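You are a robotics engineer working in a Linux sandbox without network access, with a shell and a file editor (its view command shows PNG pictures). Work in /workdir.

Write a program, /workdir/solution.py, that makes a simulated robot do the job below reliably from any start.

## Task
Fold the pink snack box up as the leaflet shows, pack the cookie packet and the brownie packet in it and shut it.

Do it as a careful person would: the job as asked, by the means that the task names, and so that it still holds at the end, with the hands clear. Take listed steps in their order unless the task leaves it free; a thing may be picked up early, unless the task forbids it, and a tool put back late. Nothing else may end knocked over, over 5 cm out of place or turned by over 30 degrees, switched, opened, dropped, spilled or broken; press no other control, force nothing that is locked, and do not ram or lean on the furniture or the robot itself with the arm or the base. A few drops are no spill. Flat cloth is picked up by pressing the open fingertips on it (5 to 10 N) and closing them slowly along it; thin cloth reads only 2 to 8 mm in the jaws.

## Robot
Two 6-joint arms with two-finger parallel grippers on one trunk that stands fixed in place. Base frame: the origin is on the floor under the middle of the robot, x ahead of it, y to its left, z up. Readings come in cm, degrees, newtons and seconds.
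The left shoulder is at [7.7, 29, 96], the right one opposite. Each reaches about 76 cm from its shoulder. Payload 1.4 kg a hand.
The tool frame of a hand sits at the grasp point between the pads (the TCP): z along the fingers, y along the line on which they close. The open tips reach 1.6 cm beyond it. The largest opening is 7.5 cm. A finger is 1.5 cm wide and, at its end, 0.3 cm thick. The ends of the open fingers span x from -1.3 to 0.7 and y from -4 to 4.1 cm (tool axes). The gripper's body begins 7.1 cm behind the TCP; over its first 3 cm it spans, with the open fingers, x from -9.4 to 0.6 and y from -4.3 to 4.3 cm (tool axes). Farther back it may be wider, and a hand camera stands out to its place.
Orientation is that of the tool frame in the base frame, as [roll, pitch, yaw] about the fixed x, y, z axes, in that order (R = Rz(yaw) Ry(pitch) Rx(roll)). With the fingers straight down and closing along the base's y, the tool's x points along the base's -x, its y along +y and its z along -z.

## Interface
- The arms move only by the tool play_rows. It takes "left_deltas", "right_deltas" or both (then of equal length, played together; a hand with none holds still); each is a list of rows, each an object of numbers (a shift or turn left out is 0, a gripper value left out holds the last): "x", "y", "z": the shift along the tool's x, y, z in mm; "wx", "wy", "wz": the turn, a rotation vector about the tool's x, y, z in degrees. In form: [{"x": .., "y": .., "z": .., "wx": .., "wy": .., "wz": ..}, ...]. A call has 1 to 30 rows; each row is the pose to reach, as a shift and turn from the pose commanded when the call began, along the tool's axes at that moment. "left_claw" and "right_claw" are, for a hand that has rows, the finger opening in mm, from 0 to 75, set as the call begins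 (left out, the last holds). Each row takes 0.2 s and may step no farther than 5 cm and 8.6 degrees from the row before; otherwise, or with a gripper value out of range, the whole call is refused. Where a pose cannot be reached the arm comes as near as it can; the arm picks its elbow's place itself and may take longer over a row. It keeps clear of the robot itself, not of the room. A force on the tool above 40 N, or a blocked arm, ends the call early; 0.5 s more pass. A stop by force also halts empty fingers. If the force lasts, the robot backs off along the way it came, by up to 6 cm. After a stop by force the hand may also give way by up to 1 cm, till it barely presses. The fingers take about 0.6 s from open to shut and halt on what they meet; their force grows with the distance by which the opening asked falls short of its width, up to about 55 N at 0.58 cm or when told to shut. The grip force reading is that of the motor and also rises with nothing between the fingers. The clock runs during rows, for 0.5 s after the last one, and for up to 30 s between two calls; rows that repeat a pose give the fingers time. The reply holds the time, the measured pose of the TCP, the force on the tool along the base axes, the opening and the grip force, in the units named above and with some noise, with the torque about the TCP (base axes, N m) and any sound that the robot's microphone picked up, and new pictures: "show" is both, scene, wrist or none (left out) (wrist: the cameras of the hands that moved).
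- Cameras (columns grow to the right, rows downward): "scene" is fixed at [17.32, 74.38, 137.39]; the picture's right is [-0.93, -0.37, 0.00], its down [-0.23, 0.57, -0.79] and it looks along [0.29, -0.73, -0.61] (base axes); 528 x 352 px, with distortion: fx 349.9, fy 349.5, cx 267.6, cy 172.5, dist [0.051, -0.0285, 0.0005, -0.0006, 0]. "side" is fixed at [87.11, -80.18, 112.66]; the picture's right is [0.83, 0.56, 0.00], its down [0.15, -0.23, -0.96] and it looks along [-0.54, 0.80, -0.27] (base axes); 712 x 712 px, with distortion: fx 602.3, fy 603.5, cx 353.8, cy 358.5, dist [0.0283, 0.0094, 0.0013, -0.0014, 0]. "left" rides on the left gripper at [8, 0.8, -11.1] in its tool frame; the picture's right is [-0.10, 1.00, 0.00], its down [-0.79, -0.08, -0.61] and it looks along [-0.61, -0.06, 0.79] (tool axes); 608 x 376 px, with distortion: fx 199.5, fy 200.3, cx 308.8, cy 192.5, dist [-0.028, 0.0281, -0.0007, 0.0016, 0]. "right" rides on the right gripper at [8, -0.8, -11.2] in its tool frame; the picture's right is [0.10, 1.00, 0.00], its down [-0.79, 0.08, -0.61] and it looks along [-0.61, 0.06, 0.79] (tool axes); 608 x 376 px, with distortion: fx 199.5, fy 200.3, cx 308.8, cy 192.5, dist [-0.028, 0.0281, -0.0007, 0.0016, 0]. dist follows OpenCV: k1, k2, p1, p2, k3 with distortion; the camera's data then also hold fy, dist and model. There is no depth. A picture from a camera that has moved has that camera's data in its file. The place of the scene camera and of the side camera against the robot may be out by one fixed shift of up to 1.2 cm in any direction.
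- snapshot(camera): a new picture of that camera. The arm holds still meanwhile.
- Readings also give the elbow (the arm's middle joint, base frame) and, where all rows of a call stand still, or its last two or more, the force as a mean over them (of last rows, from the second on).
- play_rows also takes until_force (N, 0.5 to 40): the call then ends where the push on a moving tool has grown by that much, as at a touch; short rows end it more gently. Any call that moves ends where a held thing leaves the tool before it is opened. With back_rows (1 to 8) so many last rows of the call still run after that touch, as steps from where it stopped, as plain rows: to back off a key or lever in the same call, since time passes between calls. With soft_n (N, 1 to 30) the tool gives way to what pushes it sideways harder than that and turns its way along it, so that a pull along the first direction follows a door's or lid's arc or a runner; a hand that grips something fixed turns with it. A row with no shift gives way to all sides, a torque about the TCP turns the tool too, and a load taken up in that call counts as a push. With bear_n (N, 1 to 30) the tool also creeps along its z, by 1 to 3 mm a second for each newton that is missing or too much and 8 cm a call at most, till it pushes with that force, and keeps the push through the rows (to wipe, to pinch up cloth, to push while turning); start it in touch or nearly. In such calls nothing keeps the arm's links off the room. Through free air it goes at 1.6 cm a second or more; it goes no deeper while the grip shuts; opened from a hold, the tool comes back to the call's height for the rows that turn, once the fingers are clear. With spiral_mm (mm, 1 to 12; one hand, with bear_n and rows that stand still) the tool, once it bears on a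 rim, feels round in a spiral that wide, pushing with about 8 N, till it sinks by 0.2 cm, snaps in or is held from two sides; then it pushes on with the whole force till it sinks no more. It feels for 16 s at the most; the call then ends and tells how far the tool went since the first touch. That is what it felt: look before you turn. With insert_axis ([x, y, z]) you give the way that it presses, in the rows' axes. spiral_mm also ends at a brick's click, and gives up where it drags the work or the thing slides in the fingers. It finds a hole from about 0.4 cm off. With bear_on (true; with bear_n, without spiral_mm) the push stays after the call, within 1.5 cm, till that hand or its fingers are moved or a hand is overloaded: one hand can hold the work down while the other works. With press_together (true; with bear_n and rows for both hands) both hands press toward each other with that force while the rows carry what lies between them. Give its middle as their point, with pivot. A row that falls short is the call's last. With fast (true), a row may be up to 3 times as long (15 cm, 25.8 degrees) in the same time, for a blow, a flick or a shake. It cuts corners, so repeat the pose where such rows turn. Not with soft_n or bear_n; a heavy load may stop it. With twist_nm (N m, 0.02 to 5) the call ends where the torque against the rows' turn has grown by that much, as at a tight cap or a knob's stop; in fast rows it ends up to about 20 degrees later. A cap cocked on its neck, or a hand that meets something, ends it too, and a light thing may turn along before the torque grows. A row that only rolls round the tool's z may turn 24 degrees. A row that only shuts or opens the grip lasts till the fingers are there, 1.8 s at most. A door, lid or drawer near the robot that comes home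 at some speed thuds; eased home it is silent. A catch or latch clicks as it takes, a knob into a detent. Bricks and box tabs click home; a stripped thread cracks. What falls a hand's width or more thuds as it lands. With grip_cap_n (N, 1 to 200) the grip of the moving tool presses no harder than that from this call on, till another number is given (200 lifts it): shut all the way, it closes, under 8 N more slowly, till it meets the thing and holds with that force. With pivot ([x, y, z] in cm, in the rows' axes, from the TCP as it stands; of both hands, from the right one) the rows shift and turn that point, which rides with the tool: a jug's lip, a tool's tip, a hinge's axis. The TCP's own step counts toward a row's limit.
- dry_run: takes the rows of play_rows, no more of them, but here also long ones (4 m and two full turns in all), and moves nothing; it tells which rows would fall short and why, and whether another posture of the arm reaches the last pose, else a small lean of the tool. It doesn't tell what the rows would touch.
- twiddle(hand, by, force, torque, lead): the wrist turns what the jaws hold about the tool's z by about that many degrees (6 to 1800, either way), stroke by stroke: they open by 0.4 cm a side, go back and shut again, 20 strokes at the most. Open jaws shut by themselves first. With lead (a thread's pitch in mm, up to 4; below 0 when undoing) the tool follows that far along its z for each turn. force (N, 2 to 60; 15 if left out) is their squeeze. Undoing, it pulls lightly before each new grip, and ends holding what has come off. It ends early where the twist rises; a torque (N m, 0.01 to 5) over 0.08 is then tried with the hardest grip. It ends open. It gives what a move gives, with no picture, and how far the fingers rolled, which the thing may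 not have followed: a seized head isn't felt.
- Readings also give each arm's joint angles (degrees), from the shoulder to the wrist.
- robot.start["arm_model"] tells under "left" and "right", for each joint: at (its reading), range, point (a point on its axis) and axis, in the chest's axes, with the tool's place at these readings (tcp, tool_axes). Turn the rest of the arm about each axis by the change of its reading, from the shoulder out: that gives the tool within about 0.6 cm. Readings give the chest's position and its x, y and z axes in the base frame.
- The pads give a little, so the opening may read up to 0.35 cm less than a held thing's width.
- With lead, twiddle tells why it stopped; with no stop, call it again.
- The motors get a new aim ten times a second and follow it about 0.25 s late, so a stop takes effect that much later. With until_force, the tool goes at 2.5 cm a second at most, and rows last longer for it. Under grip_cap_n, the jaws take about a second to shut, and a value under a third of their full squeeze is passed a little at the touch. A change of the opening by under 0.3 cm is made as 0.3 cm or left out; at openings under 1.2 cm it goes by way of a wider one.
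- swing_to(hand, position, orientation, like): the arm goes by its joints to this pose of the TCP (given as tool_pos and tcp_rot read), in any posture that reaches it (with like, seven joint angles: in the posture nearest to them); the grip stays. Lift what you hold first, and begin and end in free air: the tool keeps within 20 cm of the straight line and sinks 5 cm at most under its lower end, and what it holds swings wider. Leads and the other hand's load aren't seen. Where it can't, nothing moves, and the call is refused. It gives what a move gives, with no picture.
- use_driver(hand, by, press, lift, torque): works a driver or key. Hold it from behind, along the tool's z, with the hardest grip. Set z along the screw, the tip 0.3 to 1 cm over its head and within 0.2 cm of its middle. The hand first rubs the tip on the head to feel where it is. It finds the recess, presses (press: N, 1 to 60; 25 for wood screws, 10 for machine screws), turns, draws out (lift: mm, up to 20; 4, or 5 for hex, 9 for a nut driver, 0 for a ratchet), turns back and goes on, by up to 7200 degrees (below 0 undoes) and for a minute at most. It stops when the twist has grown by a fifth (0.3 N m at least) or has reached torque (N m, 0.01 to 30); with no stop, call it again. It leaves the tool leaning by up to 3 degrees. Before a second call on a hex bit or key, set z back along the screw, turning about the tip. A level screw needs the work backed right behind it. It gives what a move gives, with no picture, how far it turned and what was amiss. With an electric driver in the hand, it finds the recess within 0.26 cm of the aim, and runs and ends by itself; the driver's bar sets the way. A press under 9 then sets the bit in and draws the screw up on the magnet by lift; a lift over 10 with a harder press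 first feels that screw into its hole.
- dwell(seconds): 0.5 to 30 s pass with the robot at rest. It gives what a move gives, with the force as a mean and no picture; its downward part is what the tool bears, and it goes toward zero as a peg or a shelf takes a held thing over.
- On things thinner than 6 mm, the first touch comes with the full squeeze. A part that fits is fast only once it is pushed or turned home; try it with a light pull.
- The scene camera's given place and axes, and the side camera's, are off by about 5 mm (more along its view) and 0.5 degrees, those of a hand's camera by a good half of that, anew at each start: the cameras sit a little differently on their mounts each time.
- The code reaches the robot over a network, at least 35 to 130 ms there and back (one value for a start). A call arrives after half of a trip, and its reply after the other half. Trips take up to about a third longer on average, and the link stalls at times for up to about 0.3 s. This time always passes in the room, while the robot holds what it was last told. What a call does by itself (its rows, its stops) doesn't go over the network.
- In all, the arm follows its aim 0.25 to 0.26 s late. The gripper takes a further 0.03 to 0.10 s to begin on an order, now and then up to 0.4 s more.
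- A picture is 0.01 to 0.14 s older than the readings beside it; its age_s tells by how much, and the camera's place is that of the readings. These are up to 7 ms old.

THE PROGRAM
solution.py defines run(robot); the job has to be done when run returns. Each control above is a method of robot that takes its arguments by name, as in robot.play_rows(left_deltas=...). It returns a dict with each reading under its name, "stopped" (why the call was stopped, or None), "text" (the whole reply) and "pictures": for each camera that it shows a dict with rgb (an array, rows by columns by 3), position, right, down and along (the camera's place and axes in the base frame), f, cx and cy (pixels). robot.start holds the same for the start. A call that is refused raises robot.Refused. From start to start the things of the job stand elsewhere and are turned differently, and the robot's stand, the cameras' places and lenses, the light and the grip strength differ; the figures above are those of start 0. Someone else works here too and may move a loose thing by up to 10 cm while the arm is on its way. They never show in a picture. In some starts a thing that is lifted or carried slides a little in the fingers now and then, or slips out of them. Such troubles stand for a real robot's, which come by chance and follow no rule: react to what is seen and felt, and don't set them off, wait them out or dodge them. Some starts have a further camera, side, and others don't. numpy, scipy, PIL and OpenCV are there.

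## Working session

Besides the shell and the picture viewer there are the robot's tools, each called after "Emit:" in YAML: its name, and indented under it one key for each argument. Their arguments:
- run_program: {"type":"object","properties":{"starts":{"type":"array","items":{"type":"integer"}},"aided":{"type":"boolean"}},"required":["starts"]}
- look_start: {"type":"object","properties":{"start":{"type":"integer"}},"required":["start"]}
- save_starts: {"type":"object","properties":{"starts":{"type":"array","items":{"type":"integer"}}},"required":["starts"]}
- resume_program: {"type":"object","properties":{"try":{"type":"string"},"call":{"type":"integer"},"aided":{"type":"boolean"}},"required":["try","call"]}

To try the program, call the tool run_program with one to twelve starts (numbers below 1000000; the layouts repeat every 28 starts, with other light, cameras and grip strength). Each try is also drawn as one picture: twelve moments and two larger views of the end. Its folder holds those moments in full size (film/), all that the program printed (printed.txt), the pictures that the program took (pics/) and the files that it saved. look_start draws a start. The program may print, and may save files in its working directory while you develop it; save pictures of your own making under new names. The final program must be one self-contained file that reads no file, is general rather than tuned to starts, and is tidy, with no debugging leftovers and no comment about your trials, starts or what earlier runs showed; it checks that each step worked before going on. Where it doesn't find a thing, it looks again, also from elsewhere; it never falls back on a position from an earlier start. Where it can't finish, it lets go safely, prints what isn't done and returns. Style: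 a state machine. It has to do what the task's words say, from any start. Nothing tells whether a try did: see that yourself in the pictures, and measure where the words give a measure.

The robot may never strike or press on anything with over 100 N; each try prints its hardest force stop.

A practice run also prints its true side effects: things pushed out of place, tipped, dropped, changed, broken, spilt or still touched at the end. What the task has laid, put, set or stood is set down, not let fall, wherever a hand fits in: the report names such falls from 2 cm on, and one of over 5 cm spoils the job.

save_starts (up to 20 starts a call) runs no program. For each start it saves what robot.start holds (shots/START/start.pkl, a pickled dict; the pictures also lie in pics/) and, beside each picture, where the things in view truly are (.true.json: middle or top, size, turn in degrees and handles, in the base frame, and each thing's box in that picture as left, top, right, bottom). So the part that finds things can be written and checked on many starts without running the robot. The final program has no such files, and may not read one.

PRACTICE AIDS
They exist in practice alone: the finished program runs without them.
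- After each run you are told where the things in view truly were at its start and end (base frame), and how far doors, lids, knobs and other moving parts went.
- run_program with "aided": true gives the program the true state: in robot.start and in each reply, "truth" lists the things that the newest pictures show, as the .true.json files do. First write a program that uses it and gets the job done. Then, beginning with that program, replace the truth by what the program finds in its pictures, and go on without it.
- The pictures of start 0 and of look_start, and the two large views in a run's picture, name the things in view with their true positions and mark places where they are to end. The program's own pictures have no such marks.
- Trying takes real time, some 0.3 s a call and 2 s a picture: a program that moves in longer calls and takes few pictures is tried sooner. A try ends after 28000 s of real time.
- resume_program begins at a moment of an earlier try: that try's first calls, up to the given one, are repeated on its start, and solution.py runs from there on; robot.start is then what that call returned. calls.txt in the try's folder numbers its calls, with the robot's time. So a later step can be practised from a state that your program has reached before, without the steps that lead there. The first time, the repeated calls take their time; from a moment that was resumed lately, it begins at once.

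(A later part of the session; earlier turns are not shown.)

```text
truly, at the start (base frame, cm): pink snack box middle [48.5, 16.5, 76.1], turned -88.0 degrees; cookie packet middle [46.7, -12.0, 77.6], turned -6.0 degrees; pink snack box inside top [48.9, 16.6, 76.3], turned -88.0 degrees; brownie packet middle [55.5, -13.0, 77.6], turned -6.0 degrees; pink snack box left front ear middle [39.4, 27.4, 76.1], turned to -0.0 degrees (shut 90.0, open 0.0); pink snack box left inner wall middle [47.8, 34.0, 76.1], turned to 0.0 degrees (shut 90.0, open 0.0); pink snack box left wall top middle [47.9, 31.0, 76.1], turned to 0.0 degrees (shut 90.0, open 0.0); pink snack box left outer wall middle [48.1, 28.0, 76.1], turned to 0.0 degrees (shut 90.0, open 0.0); pink snack box front wall middle [39.7, 16.2, 76.1], turned to 0.0 degrees (shut 90.0, open 0.0); pink snack box left back ear middle [56.7, 28.1, 76.1], turned to 0.0 degrees (shut 90.0, open 0.0); snack board middle [51.1, -12.5, 76.3], turned -6.0 degrees
truly, at the end (base frame, cm): pink snack box middle [44.6, 6.4, 76.1], turned -93.0 degrees; cookie packet middle [45.2, 9.5, 77.3], turned -98.0 degrees; pink snack box inside top [45.0, 6.4, 76.3], turned -93.0 degrees; brownie packet middle [44.8, 3.3, 77.3], turned -93.0 degrees; pink snack box right wall top middle [44.1, -2.1, 81.5], turned to 82.0 degrees (shut 90.0, open 0.0); snack board middle [51.1, -12.5, 76.3], turned -6.0 degrees; pink snack box right front ear middle [40.6, -1.9, 78.7], turned to 89.5 degrees (shut 90.0, open 0.0); pink snack box left wall top middle [45.1, 14.9, 81.5], turned to 84.8 degrees (shut 90.0, open 0.0); pink snack box left front ear middle [41.7, 15.1, 78.7], turned to 89.5 degrees (shut 90.0, open 0.0); pink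 snack box right outer wall middle [44.1, -2.4, 78.8], turned to 89.5 degrees (shut 90.0, open 0.0); pink snack box right inner wall middle [44.1, -1.7, 78.9], turned to 97.2 degrees (shut 90.0, open 0.0); pink snack box right lid wing middle [44.1, -1.0, 79.3], turned to 98.7 degrees (shut 90.0, open 0.0); pink snack box left outer wall middle [45.1, 15.3, 78.8], turned to 89.5 degrees (shut 90.0, open 0.0); pink snack box left inner wall middle [45.1, 14.5, 78.9], turned to 94.4 degrees (shut 90.0, open 0.0); pink snack box right back ear middle [47.5, -2.3, 78.6], turned to 89.5 degrees (shut 90.0, open 0.0); pink snack box left lid wing middle [45.0, 13.7, 79.3], turned to 103.3 degrees (shut 90.0, open 0.0)
truly, parts that move: pink snack box left front ear turns from 90 (shut) to 0 (open) degrees: -0 at the start, -0 to 159 on the way, 89.5 at the end; pink snack box left inner wall turns from 90 (shut) to 0 (open) degrees: 0 at the start, 0 to 110.6 on the way, 94.4 at the end; pink snack box left wall top turns from 90 (shut) to 0 (open) degrees: 0 at the start, -0.6 to 98.7 on the way, 84.8 at the end; pink snack box left outer wall turns from 90 (shut) to 0 (open) degrees: 0 at the start, -0.3 to 90.5 on the way, 89.5 at the end; pink snack box front wall turns from 90 (shut) to 0 (open) degrees: 0 at the start, -3.5 to 89.7 on the way, 89.4 at the end; pink snack box left back ear turns from 90 (shut) to 0 (open) degrees: 0 at the start, -56.7 to 159.5 on the way, 89.5 at the end; pink snack box back wall turns from 90 (shut) to 0 (open) degrees: -0 at the start, -0.2 to 155.5 on the way, 90.7 at the end; pink snack box right front ear turns from 90 (shut) to 0 (open) degrees: -0 at the start, -0 to 165.4 on the way, 89.5 at the end

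start 94: the program ran to its end; ended at 1217 s after 445 calls; force stops 0; side effects: none; picture: runs/039_start94/film.png
truly, at the start (base frame, cm): pink snack box middle [42.9, 21.1, 76.1], turned -13.0 degrees; cookie packet middle [33.3, -7.1, 77.6], turned 27.0 degrees; pink snack box inside top [43.0, 21.5, 76.3], turned -13.0 degrees; brownie packet middle [41.2, -3.0, 77.6], turned 27.0 degrees; pink snack box left back ear middle [33.9, 32.1, 76.1], turned to 0.0 degrees (shut 90.0, open 0.0); pink snack box left outer wall middle [31.7, 23.7, 76.1], turned to 0.0 degrees (shut 90.0, open 0.0); pink snack box left wall top middle [28.8, 24.4, 76.1], turned to 0.0 degrees (shut 90.0, open 0.0); pink snack box left inner wall middle [25.9, 25.0, 76.1], turned to 0.0 degrees (shut 90.0, open 0.0); pink snack box left lid wing middle [37.5, 40.5, 76.1], turned to 0.0 degrees (shut 90.0, open 0.0); pink snack box back wall middle [44.9, 29.7, 76.1], turned to -0.0 degrees (shut 90.0, open 0.0); pink snack box lid middle [46.8, 38.1, 76.1], turned to 0.0 degrees (shut 90.0, open 0.0); pink snack box left front ear middle [30.0, 15.2, 76.1], turned to -0.0 degrees (shut 90.0, open 0.0); pink snack box front wall middle [40.9, 12.6, 76.1], turned to 0.0 degrees (shut 90.0, open 0.0); pink snack box tuck flap middle [48.7, 46.2, 76.1], turned to -0.0 degrees (shut 90.0, open 0.0); pink snack box right back ear middle [55.8, 27.0, 76.1], turned to 0.0 degrees (shut 90.0, open 0.0); pink snack box right lid wing middle [56.3, 36.1, 76.1], turned to 0.0 degrees (shut 90.0, open 0.0)
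truly, at the end (base frame, cm): pink snack box middle [34.6, 13.9, 76.1], turned -101.0 degrees; cookie packet middle [35.4, 17.1, 77.3], turned -101.0 degrees; pink snack box inside top [35.0, 13.8, 76.3], turned -101.0 degrees; brownie packet middle [34.4, 11.1, 77.3], turned -104.0 degrees; pink snack box left wall top middle [36.2, 22.3, 81.5], turned to 84.2 degrees (shut 90.0, open 0.0); pink snack box left front ear middle [32.8, 22.9, 78.7], turned to 89.6 degrees (shut 90.0, open 0.0); pink snack box left outer wall middle [36.2, 22.6, 78.8], turned to 89.5 degrees (shut 90.0, open 0.0); pink snack box left inner wall middle [36.1, 21.9, 78.9], turned to 95.0 degrees (shut 90.0, open 0.0); pink snack box left lid wing middle [35.9, 21.0, 79.3], turned to 103.2 degrees (shut 90.0, open 0.0); pink snack box left back ear middle [39.5, 21.6, 78.6], turned to 89.5 degrees (shut 90.0, open 0.0); snack board middle [36.6, -6.1, 76.3], turned 29.0 degrees; pink snack box lid middle [34.7, 13.9, 81.2], turned to 91.4 degrees (shut 90.0, open 0.0); pink snack box front wall middle [28.5, 15.0, 78.8], turned to 89.5 degrees (shut 90.0, open 0.0); pink snack box tuck flap middle [28.8, 15.0, 78.7], turned to 88.1 degrees (shut 90.0, open 0.0); pink snack box back wall middle [40.6, 12.8, 78.8], turned to 90.8 degrees (shut 90.0, open 0.0); pink snack box right wall top middle [33.0, 5.5, 81.5], turned to 85.5 degrees (shut 90.0, open 0.0)
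truly, parts that move: pink snack box left back ear turns from 90 (shut) to 0 (open) degrees: 0 at the start, -41.4 to 161 on the way, 89.5 at the end; pink snack box left outer wall turns from 90 (shut) to 0 (open) degrees: 0 at the start, -0.1 to 90.6 on the way, 89.5 at the end; pink snack box left wall top turns from 90 (shut) to 0 (open) degrees: 0 at the start, -0.6 to 98.4 on the way, 84.2 at the end; pink snack box left inner wall turns from 90 (shut) to 0 (open) degrees: 0 at the start, 0 to 110.6 on the way, 95 at the end; pink snack box left lid wing turns from 90 (shut) to 0 (open) degrees: 0 at the start, -0.3 to 172 on the way, 103.2 at the end; pink snack box back wall turns from 90 (shut) to 0 (open) degrees: -0 at the start, -0.2 to 151.8 on the way, 90.8 at the end; pink snack box lid turns from 90 (shut) to 0 (open) degrees: 0 at the start, -1.9 to 91.4 on the way, 91.4 at the end; pink snack box left front ear turns from 90 (shut) to 0 (open) degrees: -0 at the start, -0 to 161.5 on the way, 89.6 at the end

start 97: the program ran to its end; ended at 907 s after 369 calls; force stops 0; side effects: none; picture: runs/039_start97/film.png
truly, at the start (base frame, cm): pink snack box middle [48.6, 23.2, 76.1], turned -91.0 degrees; cookie packet middle [44.6, -12.4, 77.6], turned 10.0 degrees; pink snack box inside top [49.0, 23.2, 76.3], turned -91.0 degrees; brownie packet middle [53.2, -10.9, 77.6], turned 10.0 degrees; pink snack box front wall middle [39.8, 23.3, 76.1], turned to 0.0 degrees (shut 90.0, open 0.0); pink snack box right front ear middle [39.8, 12.1, 76.1], turned to -0.0 degrees (shut 90.0, open 0.0); pink snack box left front ear middle [40.0, 34.5, 76.1], turned to -0.0 degrees (shut 90.0, open 0.0); pink snack box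 right outer wall middle [48.5, 11.7, 76.1], turned to 0.0 degrees (shut 90.0, open 0.0); pink snack box right wall top middle [48.5, 8.7, 76.1], turned to 0.0 degrees (shut 90.0, open 0.0); pink snack box right inner wall middle [48.4, 5.8, 76.1], turned to 0.0 degrees (shut 90.0, open 0.0); pink snack box left outer wall middle [48.7, 34.7, 76.1], turned to 0.0 degrees (shut 90.0, open 0.0); pink snack box left wall top middle [48.8, 37.7, 76.1], turned to 0.0 degrees (shut 90.0, open 0.0); pink snack box back wall middle [57.4, 23.1, 76.1], turned to -0.0 degrees (shut 90.0, open 0.0); pink snack box right back ear middle [57.2, 11.9, 76.1], turned to 0.0 degrees (shut 90.0, open 0.0); pink snack box left inner wall middle [48.8, 40.6, 76.1], turned to 0.0 degrees (shut 90.0, open 0.0); pink snack box left back ear middle [57.4, 34.3, 76.1], turned to 0.0 degrees (shut 90.0, open 0.0)
truly, at the end (base frame, cm): pink snack box middle [42.9, 7.5, 76.1], turned -87.0 degrees; cookie packet middle [43.4, 4.1, 77.3], turned -89.0 degrees; pink snack box inside top [43.3, 7.6, 76.3], turned -87.0 degrees; brownie packet middle [43.4, 10.7, 77.3], turned -85.0 degrees; snack board middle [48.9, -11.6, 76.3], turned 10.0 degrees; pink snack box right wall top middle [43.4, -1.0, 81.5], turned to 86.0 degrees (shut 90.0, open 0.0); pink snack box left wall top middle [42.4, 16.0, 81.5], turned to 85.6 degrees (shut 90.0, open 0.0); pink snack box right front ear middle [40.0, -1.2, 78.7], turned to 89.5 degrees (shut 90.0, open 0.0); pink snack box left front ear middle [38.9, 15.8, 78.7], turned to 89.5 degrees (shut 90.0, open 0.0); pink snack box right outer wall middle [43.4, -1.3, 78.8], turned to 89.5 degrees (shut 90.0, open 0.0); pink snack box left outer wall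 middle [42.3, 16.4, 78.8], turned to 89.5 degrees (shut 90.0, open 0.0); pink snack box right inner wall middle [43.4, -0.6, 78.9], turned to 93.2 degrees (shut 90.0, open 0.0); pink snack box left inner wall middle [42.4, 15.7, 78.9], turned to 93.6 degrees (shut 90.0, open 0.0); pink snack box right lid wing middle [43.3, 0.1, 79.3], turned to 98.1 degrees (shut 90.0, open 0.0); pink snack box left lid wing middle [42.4, 14.8, 79.3], turned to 103.3 degrees (shut 90.0, open 0.0); pink snack box left back ear middle [45.8, 16.2, 78.6], turned to 89.5 degrees (shut 90.0, open 0.0)
truly, parts that move: pink snack box front wall turns from 90 (shut) to 0 (open) degrees: 0 at the start, -3.4 to 91.7 on the way, 89.7 at the end; pink snack box right front ear turns from 90 (shut) to 0 (open) degrees: -0 at the start, -0 to 169.3 on the way, 89.5 at the end; pink snack box left front ear turns from 90 (shut) to 0 (open) degrees: -0 at the start, -0 to 160 on the way, 89.5 at the end; pink snack box right outer wall turns from 90 (shut) to 0 (open) degrees: 0 at the start, 0 to 90.5 on the way, 89.5 at the end; pink snack box right wall top turns from 90 (shut) to 0 (open) degrees: 0 at the start, 0 to 98.5 on the way, 86 at the end; pink snack box right inner wall turns from 90 (shut) to 0 (open) degrees: 0 at the start, 0 to 106.7 on the way, 93.2 at the end; pink snack box left outer wall turns from 90 (shut) to 0 (open) degrees: 0 at the start, -0.2 to 90.5 on the way, 89.5 at the end; pink snack box left wall top turns from 90 (shut) to 0 (open) degrees: 0 at the start, -0.6 to 98.8 on the way, 85.6 at the end

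start 100: the program ran to its end; ended at 954 s after 378 calls; force stops 0; side effects: none; picture: runs/039_start100/film.png
truly, at the start (base frame, cm): pink snack box middle [41.1, 29.8, 76.1], turned -121.0 degrees; cookie packet middle [48.7, -6.4, 77.6], turned 80.0 degrees; pink snack box inside top [41.5, 29.6, 76.3], turned -121.0 degrees; brownie packet middle [50.1, 2.3, 77.6], turned 80.0 degrees; pink snack box front wall middle [33.6, 34.3, 76.1], turned to 0.0 degrees (shut 90.0, open 0.0); pink snack box right front ear middle [28.0, 24.6, 76.1], turned to -0.0 degrees (shut 90.0, open 0.0); pink snack box right outer wall middle [35.3, 20.0, 76.1], turned to 0.0 degrees (shut 90.0, open 0.0); pink snack box right wall top middle [33.7, 17.4, 76.1], turned to 0.0 degrees (shut 90.0, open 0.0); pink snack box left front ear middle [39.4, 43.9, 76.1], turned to -0.0 degrees (shut 90.0, open 0.0); pink snack box right inner wall middle [32.2, 14.9, 76.1], turned to 0.0 degrees (shut 90.0, open 0.0); pink snack box back wall middle [48.7, 25.3, 76.1], turned to -0.0 degrees (shut 90.0, open 0.0); pink snack box left outer wall middle [47.0, 39.7, 76.1], turned to 0.0 degrees (shut 90.0, open 0.0); pink snack box right back ear middle [42.9, 15.8, 76.1], turned to 0.0 degrees (shut 90.0, open 0.0); pink snack box left wall top middle [48.5, 42.3, 76.1], turned to 0.0 degrees (shut 90.0, open 0.0); pink snack box left back ear middle [54.3, 35.0, 76.1], turned to 0.0 degrees (shut 90.0, open 0.0); pink snack box left inner wall middle [50.0, 44.8, 76.1], turned to 0.0 degrees (shut 90.0, open 0.0)
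truly, at the end (base frame, cm): pink snack box middle [40.0, 20.6, 76.1], turned -83.0 degrees; cookie packet middle [40.3, 17.1, 77.3], turned 98.0 degrees; pink snack box inside top [40.4, 20.6, 76.3], turned -83.0 degrees; brownie packet middle [40.1, 23.4, 77.3], turned 99.0 degrees; pink snack box left wall top middle [39.0, 29.0, 81.5], turned to 82.9 degrees (shut 90.0, open 0.0); pink snack box left front ear middle [35.6, 28.6, 78.7], turned to 89.6 degrees (shut 90.0, open 0.0); pink snack box left outer wall middle [39.0, 29.4, 78.8], turned to 89.5 degrees (shut 90.0, open 0.0); pink snack box left inner wall middle [39.0, 28.7, 78.9], turned to 96.2 degrees (shut 90.0, open 0.0); pink snack box left lid wing middle [39.1, 27.8, 79.3], turned to 103.3 degrees (shut 90.0, open 0.0); pink snack box left back ear middle [42.4, 29.4, 78.6], turned to 89.5 degrees (shut 90.0, open 0.0); pink snack box lid middle [40.1, 20.6, 81.2], turned to 91.5 degrees (shut 90.0, open 0.0); pink snack box front wall middle [33.9, 19.8, 78.8], turned to 89.7 degrees (shut 90.0, open 0.0); pink snack box tuck flap middle [34.2, 19.9, 78.7], turned to 88.0 degrees (shut 90.0, open 0.0); pink snack box back wall middle [46.1, 21.3, 78.8], turned to 90.7 degrees (shut 90.0, open 0.0); pink snack box right wall top middle [41.1, 12.1, 81.5], turned to 84.4 degrees (shut 90.0, open 0.0); pink snack box right lid wing middle [40.9, 13.2, 79.3], turned to 98.8 degrees (shut 90.0, open 0.0)
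truly, parts that move: pink snack box front wall turns from 90 (shut) to 0 (open) degrees: 0 at the start, -3.5 to 89.9 on the way, 89.7 at the end; pink snack box right front ear turns from 90 (shut) to 0 (open) degrees: -0 at the start, -0 to 164.8 on the way, 89.5 at the end; pink snack box right outer wall turns from 90 (shut) to 0 (open) degrees: 0 at the start, 0 to 90.5 on the way, 89.5 at the end; pink snack box right wall top turns from 90 (shut) to 0 (open) degrees: 0 at the start, 0 to 98.2 on the way, 84.4 at the end; pink snack box left front ear turns from 90 (shut) to 0 (open) degrees: -0 at the start, -0 to 161.9 on the way, 89.6 at the end; pink snack box right inner wall turns from 90 (shut) to 0 (open) degrees: 0 at the start, 0 to 110.6 on the way, 94.7 at the end; pink snack box back wall turns from 90 (shut) to 0 (open) degrees: -0 at the start, -0.2 to 155.1 on the way, 90.7 at the end; pink snack box left outer wall turns from 90 (shut) to 0 (open) degrees: 0 at the start, -1.2 to 90.6 on the way, 89.5 at the end

start 102: the program ran to its end; ended at 1581 s after 338 calls; force stops 7, the hardest at 44 N; side effects: none; picture: runs/039_start102/film.png
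truly, at the start (base frame, cm): pink snack box middle [40.6, 29.6, 76.2], turned -74.0 degrees; cookie packet middle [42.7, -6.7, 77.6], turned -154.0 degrees; pink snack box inside top [41.0, 29.7, 76.3], turned -74.0 degrees; brownie packet middle [34.8, -10.5, 77.6], turned -154.0 degrees; pink snack box left front ear middle [29.1, 37.9, 76.2], turned to -0.0 degrees (shut 90.0, open 0.0); pink snack box left outer wall middle [37.4, 40.7, 76.2], turned to 0.0 degrees (shut 90.0, open 0.0); pink snack box left wall top middle [36.5, 43.5, 76.2], turned to 0.0 degrees (shut 90.0, open 0.0); pink snack box front wall middle [32.2, 27.1, 76.2], turned to 0.0 degrees (shut 90.0, open 0.0); pink snack box left inner wall middle [35.7, 46.3, 76.2], turned to 0.0 degrees (shut 90.0, open 0.0); pink snack box left back ear middle [45.8, 42.8, 76.2], turned to 0.0 degrees (shut 90.0, open 0.0); pink snack box back wall middle [49.1, 32.1, 76.2], turned to -0.0 degrees (shut 90.0, open 0.0); pink snack box right front ear middle [35.4, 16.4, 76.2], turned to 0.1 degrees (shut 90.0, open 0.0); pink snack box right outer wall middle [43.9, 18.6, 76.2], turned to -0.0 degrees (shut 90.0, open 0.0); pink snack box left lid wing middle [54.8, 43.8, 76.1], turned to 0.0 degrees (shut 90.0, open 0.0); pink snack box right wall top middle [44.7, 15.7, 76.2], turned to 0.0 degrees (shut 90.0, open 0.0); pink snack box lid middle [57.4, 34.5, 76.1], turned to 0.0 degrees (shut 90.0, open 0.0)
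truly, at the end (base frame, cm): pink snack box middle [42.7, 12.1, 76.1], turned -108.0 degrees; cookie packet middle [42.7, -6.8, 77.6], turned -154.0 degrees; pink snack box inside top [43.1, 12.0, 76.3], turned -108.0 degrees; brownie packet middle [34.8, -10.7, 77.6], turned -154.0 degrees; pink snack box left front ear middle [40.2, 22.0, 79.8], turned to 87.6 degrees (shut 90.0, open 0.0); pink snack box left inner wall middle [48.0, 28.7, 76.3], turned to 0.4 degrees (shut 90.0, open 0.0); snack board middle [38.7, -8.8, 76.3], turned -154.0 degrees; pink snack box left wall top middle [47.1, 25.9, 76.2], turned to 0.3 degrees (shut 90.0, open 0.0); pink snack box left lid wing middle [51.6, 19.4, 87.6], turned to 0.0 degrees (shut 90.0, open 0.0); pink snack box left outer wall middle [46.2, 23.1, 76.2], turned to 0.6 degrees (shut 90.0, open 0.0); pink snack box front wall middle [35.4, 14.4, 78.3], turned to 54.0 degrees (shut 90.0, open 0.0); pink snack box left back ear middle [48.6, 19.1, 78.7], turned to 91.5 degrees (shut 90.0, open 0.0); pink snack box right wall top middle [39.0, 0.6, 80.7], turned to 42.8 degrees (shut 90.0, open 0.0); pink snack box right lid wing middle [45.7, 1.0, 87.6], turned to -1.4 degrees (shut 90.0, open 0.0); pink snack box tuck flap middle [48.6, 10.2, 95.7], turned to -0.4 degrees (shut 90.0, open 0.0); pink snack box right inner wall middle [39.7, 2.8, 82.3], turned to 56.4 degrees (shut 90.0, open 0.0)
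truly, parts that move: pink snack box left front ear turns from 90 (shut) to 0 (open) degrees: -0 at the start, -0 to 161.7 on the way, 87.6 at the end; pink snack box left outer wall turns from 90 (shut) to 0 (open) degrees: 0 at the start, -0.1 to 9.2 on the way, 0.6 at the end; pink snack box left wall top turns from 90 (shut) to 0 (open) degrees: 0 at the start, -0.6 to 0.4 on the way, 0.3 at the end; pink snack box front wall turns from 90 (shut) to 0 (open) degrees: 0 at the start, -3.4 to 91.5 on the way, 54 at the end; pink snack box left inner wall turns from 90 (shut) to 0 (open) degrees: 0 at the start, 0 to 0.8 on the way, 0.4 at the end; pink snack box left back ear turns from 90 (shut) to 0 (open) degrees: 0 at the start, -47 to 159 on the way, 91.5 at the end; pink snack box back wall turns from 90 (shut) to 0 (open) degrees: -0 at the start, -0.2 to 152.8 on the way, 89.1 at the end; pink snack box right front ear turns from 90 (shut) to 0 (open) degrees: 0.1 at the start, 0.1 to 162.8 on the way, 83 at the end

start 104: the program ran to its end; ended at 256 s after 148 calls; force stops 0; side effects: none; picture: runs/039_start104/film.png
truly, at the start (base frame, cm): pink snack box middle [41.9, 23.5, 76.1], turned -87.0 degrees; cookie packet middle [41.1, -12.8, 77.6], turned 103.0 degrees; pink snack box inside top [42.3, 23.6, 76.3], turned -87.0 degrees; brownie packet middle [39.1, -4.2, 77.6], turned 103.0 degrees; pink snack box left front ear middle [32.5, 34.2, 76.1], turned to -0.0 degrees (shut 90.0, open 0.0); pink snack box front wall middle [33.1, 23.0, 76.1], turned to 0.0 degrees (shut 90.0, open 0.0); pink snack box left outer wall middle [41.2, 35.0, 76.1], turned to 0.0 degrees (shut 90.0, open 0.0); pink snack box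 left wall top middle [41.0, 38.0, 76.1], turned to 0.0 degrees (shut 90.0, open 0.0); pink snack box left inner wall middle [40.9, 40.9, 76.1], turned to 0.0 degrees (shut 90.0, open 0.0); pink snack box right front ear middle [33.8, 11.8, 76.1], turned to -0.0 degrees (shut 90.0, open 0.0); pink snack box left back ear middle [49.9, 35.2, 76.1], turned to 0.0 degrees (shut 90.0, open 0.0); pink snack box back wall middle [50.7, 24.0, 76.1], turned to -0.0 degrees (shut 90.0, open 0.0); pink snack box right outer wall middle [42.5, 12.0, 76.1], turned to 0.0 degrees (shut 90.0, open 0.0); pink snack box right wall top middle [42.7, 9.1, 76.1], turned to 0.0 degrees (shut 90.0, open 0.0); pink snack box right back ear middle [51.2, 12.8, 76.1], turned to 0.0 degrees (shut 90.0, open 0.0); pink snack box right inner wall middle [42.9, 6.1, 76.1], turned to 0.0 degrees (shut 90.0, open 0.0)
truly, at the end (base frame, cm): pink snack box middle [41.9, 23.5, 76.1], turned -87.0 degrees; cookie packet middle [41.1, -12.8, 77.6], turned 103.0 degrees; pink snack box inside top [42.3, 23.6, 76.3], turned -87.0 degrees; brownie packet middle [39.1, -4.2, 77.6], turned 103.0 degrees; pink snack box left front ear middle [32.5, 34.2, 76.1], turned to -0.0 degrees (shut 90.0, open 0.0); pink snack box left inner wall middle [40.9, 40.9, 76.1], turned to 0.0 degrees (shut 90.0, open 0.0); pink snack box left wall top middle [41.0, 38.0, 76.1], turned to 0.0 degrees (shut 90.0, open 0.0); pink snack box left outer wall middle [41.2, 35.0, 76.1], turned to 0.0 degrees (shut 90.0, open 0.0); pink snack box front wall middle [33.1, 23.0, 76.1], turned to 0.0 degrees (shut 90.0, open 0.0); pink snack box left back ear middle [49.9, 35.2, 76.1], turned to 0.0 degrees (shut 90.0, open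 0.0); snack board middle [40.1, -8.5, 76.3], turned 103.0 degrees; pink snack box back wall middle [50.7, 24.0, 76.1], turned to -0.0 degrees (shut 90.0, open 0.0); pink snack box left lid wing middle [58.9, 34.2, 76.1], turned to 0.0 degrees (shut 90.0, open 0.0); pink snack box right front ear middle [33.8, 11.8, 76.1], turned to -0.0 degrees (shut 90.0, open 0.0); pink snack box right outer wall middle [42.5, 12.0, 76.1], turned to 0.0 degrees (shut 90.0, open 0.0); pink snack box lid middle [59.3, 24.5, 76.1], turned to -0.0 degrees (shut 90.0, open 0.0)
truly, parts that move: pink snack box left front ear turns from 90 (shut) to 0 (open) degrees: -0 at the start, -0 to -0 on the way, -0 at the end; pink snack box front wall turns from 90 (shut) to 0 (open) degrees: 0 at the start, 0 to 0 on the way, 0 at the end; pink snack box left outer wall turns from 90 (shut) to 0 (open) degrees: 0 at the start, 0 to 0 on the way, 0 at the end; pink snack box left wall top turns from 90 (shut) to 0 (open) degrees: 0 at the start, 0 to 0 on the way, 0 at the end; pink snack box left inner wall turns from 90 (shut) to 0 (open) degrees: 0 at the start, 0 to 0 on the way, 0 at the end; pink snack box right front ear turns from 90 (shut) to 0 (open) degrees: -0 at the start, -0 to -0 on the way, -0 at the end; pink snack box left back ear turns from 90 (shut) to 0 (open) degrees: 0 at the start, 0 to 0 on the way, 0 at the end; pink snack box back wall turns from 90 (shut) to 0 (open) degrees: -0 at the start, -0 to -0 on the way, -0 at the end

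start 106: the program ran to its end; ended at 1117 s after 405 calls; force stops 0; side effects: none; picture: runs/039_start106/film.png
truly, at the start (base frame, cm): pink snack box middle [32.9, 28.9, 76.1], turned -86.0 degrees; cookie packet middle [38.5, -7.6, 77.6], turned -38.0 degrees; pink snack box inside top [33.3, 28.9, 76.3], turned -86.0 degrees; brownie packet middle [45.4, -13.0, 77.6], turned -38.0 degrees; pink snack box left outer wall middle [32.1, 40.4, 76.1], turned to 0.0 degrees (shut 90.0, open 0.0); pink snack box left wall top middle [31.9, 43.3, 76.1], turned to 0.0 degrees (shut 90.0, open 0.0); pink snack box front wall middle [24.1, 28.3, 76.1], turned to 0.0 degrees (shut 90.0, open 0.0); pink snack box left front ear middle [23.5, 39.5, 76.1], turned to -0.0 degrees (shut 90.0, open 0.0); pink snack box back wall middle [41.7, 29.5, 76.1], turned to -0.0 degrees (shut 90.0, open 0.0); pink snack box left back ear middle [40.8, 40.7, 76.1], turned to 0.0 degrees (shut 90.0, open 0.0); pink snack box left inner wall middle [31.7, 46.3, 76.1], turned to 0.0 degrees (shut 90.0, open 0.0); pink snack box right outer wall middle [33.7, 17.4, 76.1], turned to 0.0 degrees (shut 90.0, open 0.0); pink snack box right front ear middle [25.0, 17.1, 76.1], turned to -0.0 degrees (shut 90.0, open 0.0); pink snack box right back ear middle [42.3, 18.3, 76.1], turned to 0.0 degrees (shut 90.0, open 0.0); pink snack box lid middle [50.3, 30.1, 76.1], turned to 0.0 degrees (shut 90.0, open 0.0); pink snack box left lid wing middle [49.8, 39.7, 76.1], turned to 0.0 degrees (shut 90.0, open 0.0)
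truly, at the end (base frame, cm): pink snack box middle [42.6, 12.1, 76.1], turned -85.0 degrees; cookie packet middle [43.3, 8.3, 77.3], turned -83.0 degrees; brownie packet middle [42.8, 14.8, 77.3], turned -84.0 degrees; pink snack box left wall top middle [41.8, 20.6, 81.5], turned to 81.4 degrees (shut 90.0, open 0.0); pink snack box left front ear middle [38.3, 20.2, 78.7], turned to 89.6 degrees (shut 90.0, open 0.0); pink snack box left outer wall middle [41.8, 20.9, 78.8], turned to 89.5 degrees (shut 90.0, open 0.0); pink snack box left inner wall middle [41.8, 20.2, 78.9], turned to 97.7 degrees (shut 90.0, open 0.0); snack board middle [42.0, -10.3, 76.3], turned -38.0 degrees; pink snack box left lid wing middle [41.9, 19.3, 79.3], turned to 103.3 degrees (shut 90.0, open 0.0); pink snack box left back ear middle [45.2, 20.9, 78.6], turned to 89.5 degrees (shut 90.0, open 0.0); pink snack box lid middle [42.7, 12.1, 81.2], turned to 91.5 degrees (shut 90.0, open 0.0); pink snack box front wall middle [36.5, 11.5, 78.8], turned to 89.4 degrees (shut 90.0, open 0.0); pink snack box tuck flap middle [36.8, 11.5, 78.7], turned to 88.0 degrees (shut 90.0, open 0.0); gift with a red bow middle [66.0, 45.7, 85.9], turned -89.0 degrees; pink snack box right front ear middle [40.0, 3.3, 78.7], turned to 89.5 degrees (shut 90.0, open 0.0); pink snack box right wall top middle [43.4, 3.6, 81.5], turned to 77.5 degrees (shut 90.0, open 0.0)
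truly, parts that move: pink snack box left outer wall turns from 90 (shut) to 0 (open) degrees: 0 at the start, -0.1 to 90.5 on the way, 89.5 at the end; pink snack box left wall top turns from 90 (shut) to 0 (open) degrees: 0 at the start, -0.6 to 99.5 on the way, 81.4 at the end; pink snack box front wall turns from 90 (shut) to 0 (open) degrees: 0 at the start, -3.4 to 91.5 on the way, 89.4 at the end; pink snack box left front ear turns from 90 (shut) to 0 (open) degrees: -0 at the start, -0 to 166.2 on the way, 89.6 at the end; pink snack box back wall turns from 90 (shut) to 0 (open) degrees: -0 at the start, -0.3 to 148.3 on the way, 90.7 at the end; pink snack box left back ear turns from 90 (shut) to 0 (open) degrees: 0 at the start, -28.3 to 159.5 on the way, 89.5 at the end; pink snack box left inner wall turns from 90 (shut) to 0 (open) degrees: 0 at the start, 0 to 109.9 on the way, 97.7 at the end; pink snack box right outer wall turns from 90 (shut) to 0 (open) degrees: 0 at the start, 0 to 90.6 on the way, 89.6 at the end

start 110: the program ran to its end; ended at 1528 s after 306 calls; force stops 0; side effects: none; picture: runs/039_start110/film.png
truly, at the start (base frame, cm): pink snack box middle [46.4, 28.1, 76.1], turned -104.0 degrees; cookie packet middle [41.0, -8.9, 77.6], turned 25.0 degrees; pink snack box inside top [46.8, 28.0, 76.3], turned -104.0 degrees; brownie packet middle [49.0, -5.1, 77.6], turned 25.0 degrees; pink snack box right front ear middle [35.4, 19.2, 76.1], turned to -0.0 degrees (shut 90.0, open 0.0); pink snack box front wall middle [37.9, 30.1, 76.1], turned to 0.0 degrees (shut 90.0, open 0.0); pink snack box right outer wall middle [43.7, 16.9, 76.1], turned to 0.0 degrees (shut 90.0, open 0.0);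 pink snack box right wall top middle [43.0, 14.0, 76.1], turned to 0.0 degrees (shut 90.0, open 0.0); pink snack box right inner wall middle [42.4, 11.1, 76.1], turned to 0.0 degrees (shut 90.0, open 0.0); pink snack box left front ear middle [40.6, 41.0, 76.1], turned to -0.0 degrees (shut 90.0, open 0.0); pink snack box right back ear middle [52.2, 15.1, 76.1], turned to 0.0 degrees (shut 90.0, open 0.0); pink snack box left outer wall middle [49.1, 39.3, 76.1], turned to 0.0 degrees (shut 90.0, open 0.0); pink snack box back wall middle [55.0, 26.0, 76.1], turned to -0.0 degrees (shut 90.0, open 0.0); pink snack box left wall top middle [49.8, 42.2, 76.1], turned to 0.0 degrees (shut 90.0, open 0.0); pink snack box left inner wall middle [50.5, 45.0, 76.1], turned to 0.0 degrees (shut 90.0, open 0.0); pink snack box left back ear middle [57.5, 36.9, 76.1], turned to 0.0 degrees (shut 90.0, open 0.0)
truly, at the end (base frame, cm): pink snack box middle [18.1, -22.3, 13.1], turned 83.0 degrees; cookie packet middle [40.5, -9.3, 77.6], turned 28.0 degrees; pink snack box inside top [18.5, -22.3, 13.3], turned 83.0 degrees; brownie packet middle [48.3, -5.1, 77.6], turned 28.0 degrees; snack board middle [44.4, -7.2, 76.3], turned 28.0 degrees
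truly, parts that move: pink snack box right front ear turns from 90 (shut) to 0 (open) degrees: -0 at the start, -0 to 160.6 on the way, 88.8 at the end; pink snack box front wall turns from 90 (shut) to 0 (open) degrees: 0 at the start, -3.3 to 89 on the way, 77.4 at the end; pink snack box right outer wall turns from 90 (shut) to 0 (open) degrees: 0 at the start, 0 to 90.5 on the way, 87.3 at the end; pink snack box right wall top turns from 90 (shut) to 0 (open) degrees: 0 at the start, 0 to 75.9 on the way, 45.2 at the end; pink snack box right inner wall turns from 90 (shut) to 0 (open) degrees: 0 at the start, 0 to 114.1 on the way, 83.2 at the end; pink snack box left front ear turns from 90 (shut) to 0 (open) degrees: -0 at the start, -0 to 164.3 on the way, 88.7 at the end; pink snack box right back ear turns from 90 (shut) to 0 (open) degrees: 0 at the start, -52.6 to 153.5 on the way, 88.9 at the end; pink snack box left outer wall turns from 90 (shut) to 0 (open) degrees: 0 at the start, -0.3 to 26 on the way, 25.9 at the end

start 111: the program ran to its end; ended at 955 s after 386 calls; force stops 0; side effects: none; picture: runs/039_start111/film.png
truly, at the start (base frame, cm): pink snack box middle [51.6, 2.1, 76.1], turned 29.0 degrees; cookie packet middle [52.8, -20.5, 77.6], turned -50.0 degrees; pink snack box inside top [51.4, 2.5, 76.3], turned 29.0 degrees; brownie packet middle [58.4, -27.3, 77.6], turned -50.0 degrees; pink snack box tuck flap middle [39.3, 24.7, 76.1], turned to -0.0 degrees (shut 90.0, open 0.0); pink snack box lid middle [43.3, 17.4, 76.1], turned to 0.0 degrees (shut 90.0, open 0.0); pink snack box left lid wing middle [34.7, 13.0, 76.1], turned to 0.0 degrees (shut 90.0, open 0.0); pink snack box right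 lid wing middle [51.6, 22.2, 76.1], turned to 0.0 degrees (shut 90.0, open 0.0)
truly, at the end (base frame, cm): pink snack box middle [41.2, 6.5, 76.1], turned -81.0 degrees; cookie packet middle [42.5, 3.0, 77.3], turned -80.0 degrees; pink snack box inside top [41.5, 6.6, 76.3], turned -81.0 degrees; brownie packet middle [41.5, 9.6, 77.3], turned -79.0 degrees; pink snack box right wall top middle [42.4, -1.9, 81.5], turned to 84.6 degrees (shut 90.0, open 0.0); pink snack box right front ear middle [39.0, -2.4, 78.7], turned to 89.5 degrees (shut 90.0, open 0.0); pink snack box right outer wall middle [42.5, -2.2, 78.8], turned to 89.5 degrees (shut 90.0, open 0.0); pink snack box right inner wall middle [42.4, -1.5, 78.9], turned to 94.6 degrees (shut 90.0, open 0.0); snack board middle [55.6, -23.9, 76.3], turned -50.0 degrees; pink snack box right lid wing middle [42.3, -0.8, 79.3], turned to 98.3 degrees (shut 90.0, open 0.0); pink snack box right back ear middle [45.8, -1.4, 78.6], turned to 89.5 degrees (shut 90.0, open 0.0); pink snack box left wall top middle [39.9, 14.9, 81.5], turned to 83.8 degrees (shut 90.0, open 0.0); pink snack box left outer wall middle [39.8, 15.3, 78.8], turned to 89.5 degrees (shut 90.0, open 0.0); pink snack box left front ear middle [36.4, 14.4, 78.7], turned to 89.5 degrees (shut 90.0, open 0.0); pink snack box left inner wall middle [39.9, 14.6, 78.9], turned to 95.4 degrees (shut 90.0, open 0.0); pink snack box left back ear middle [43.2, 15.4, 78.6], turned to 89.5 degrees (shut 90.0, open 0.0)
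truly, parts that move: pink snack box tuck flap turns from 90 (shut) to 0 (open) degrees: -0 at the start, -4.1 to 107.9 on the way, 88 at the end; pink snack box lid turns from 90 (shut) to 0 (open) degrees: 0 at the start, -4.7 to 91.5 on the way, 91.5 at the end; pink snack box left lid wing turns from 90 (shut) to 0 (open) degrees: 0 at the start, -1.2 to 172 on the way, 103.3 at the end; pink snack box right lid wing turns from 90 (shut) to 0 (open) degrees: 0 at the start, 0 to 172 on the way, 98.3 at the end; pink snack box back wall turns from 90 (shut) to 0 (open) degrees: -0 at the start, -0.2 to 156.3 on the way, 90.7 at the end; pink snack box right back ear turns from 90 (shut) to 0 (open) degrees: 0 at the start, -56.1 to 161.4 on the way, 89.5 at the end; pink snack box left back ear turns from 90 (shut) to 0 (open) degrees: 0 at the start, -56.1 to 155.4 on the way, 89.5 at the end; pink snack box right outer wall turns from 90 (shut) to 0 (open) degrees: 0 at the start, -0.1 to 90.6 on the way, 89.5 at the end
```

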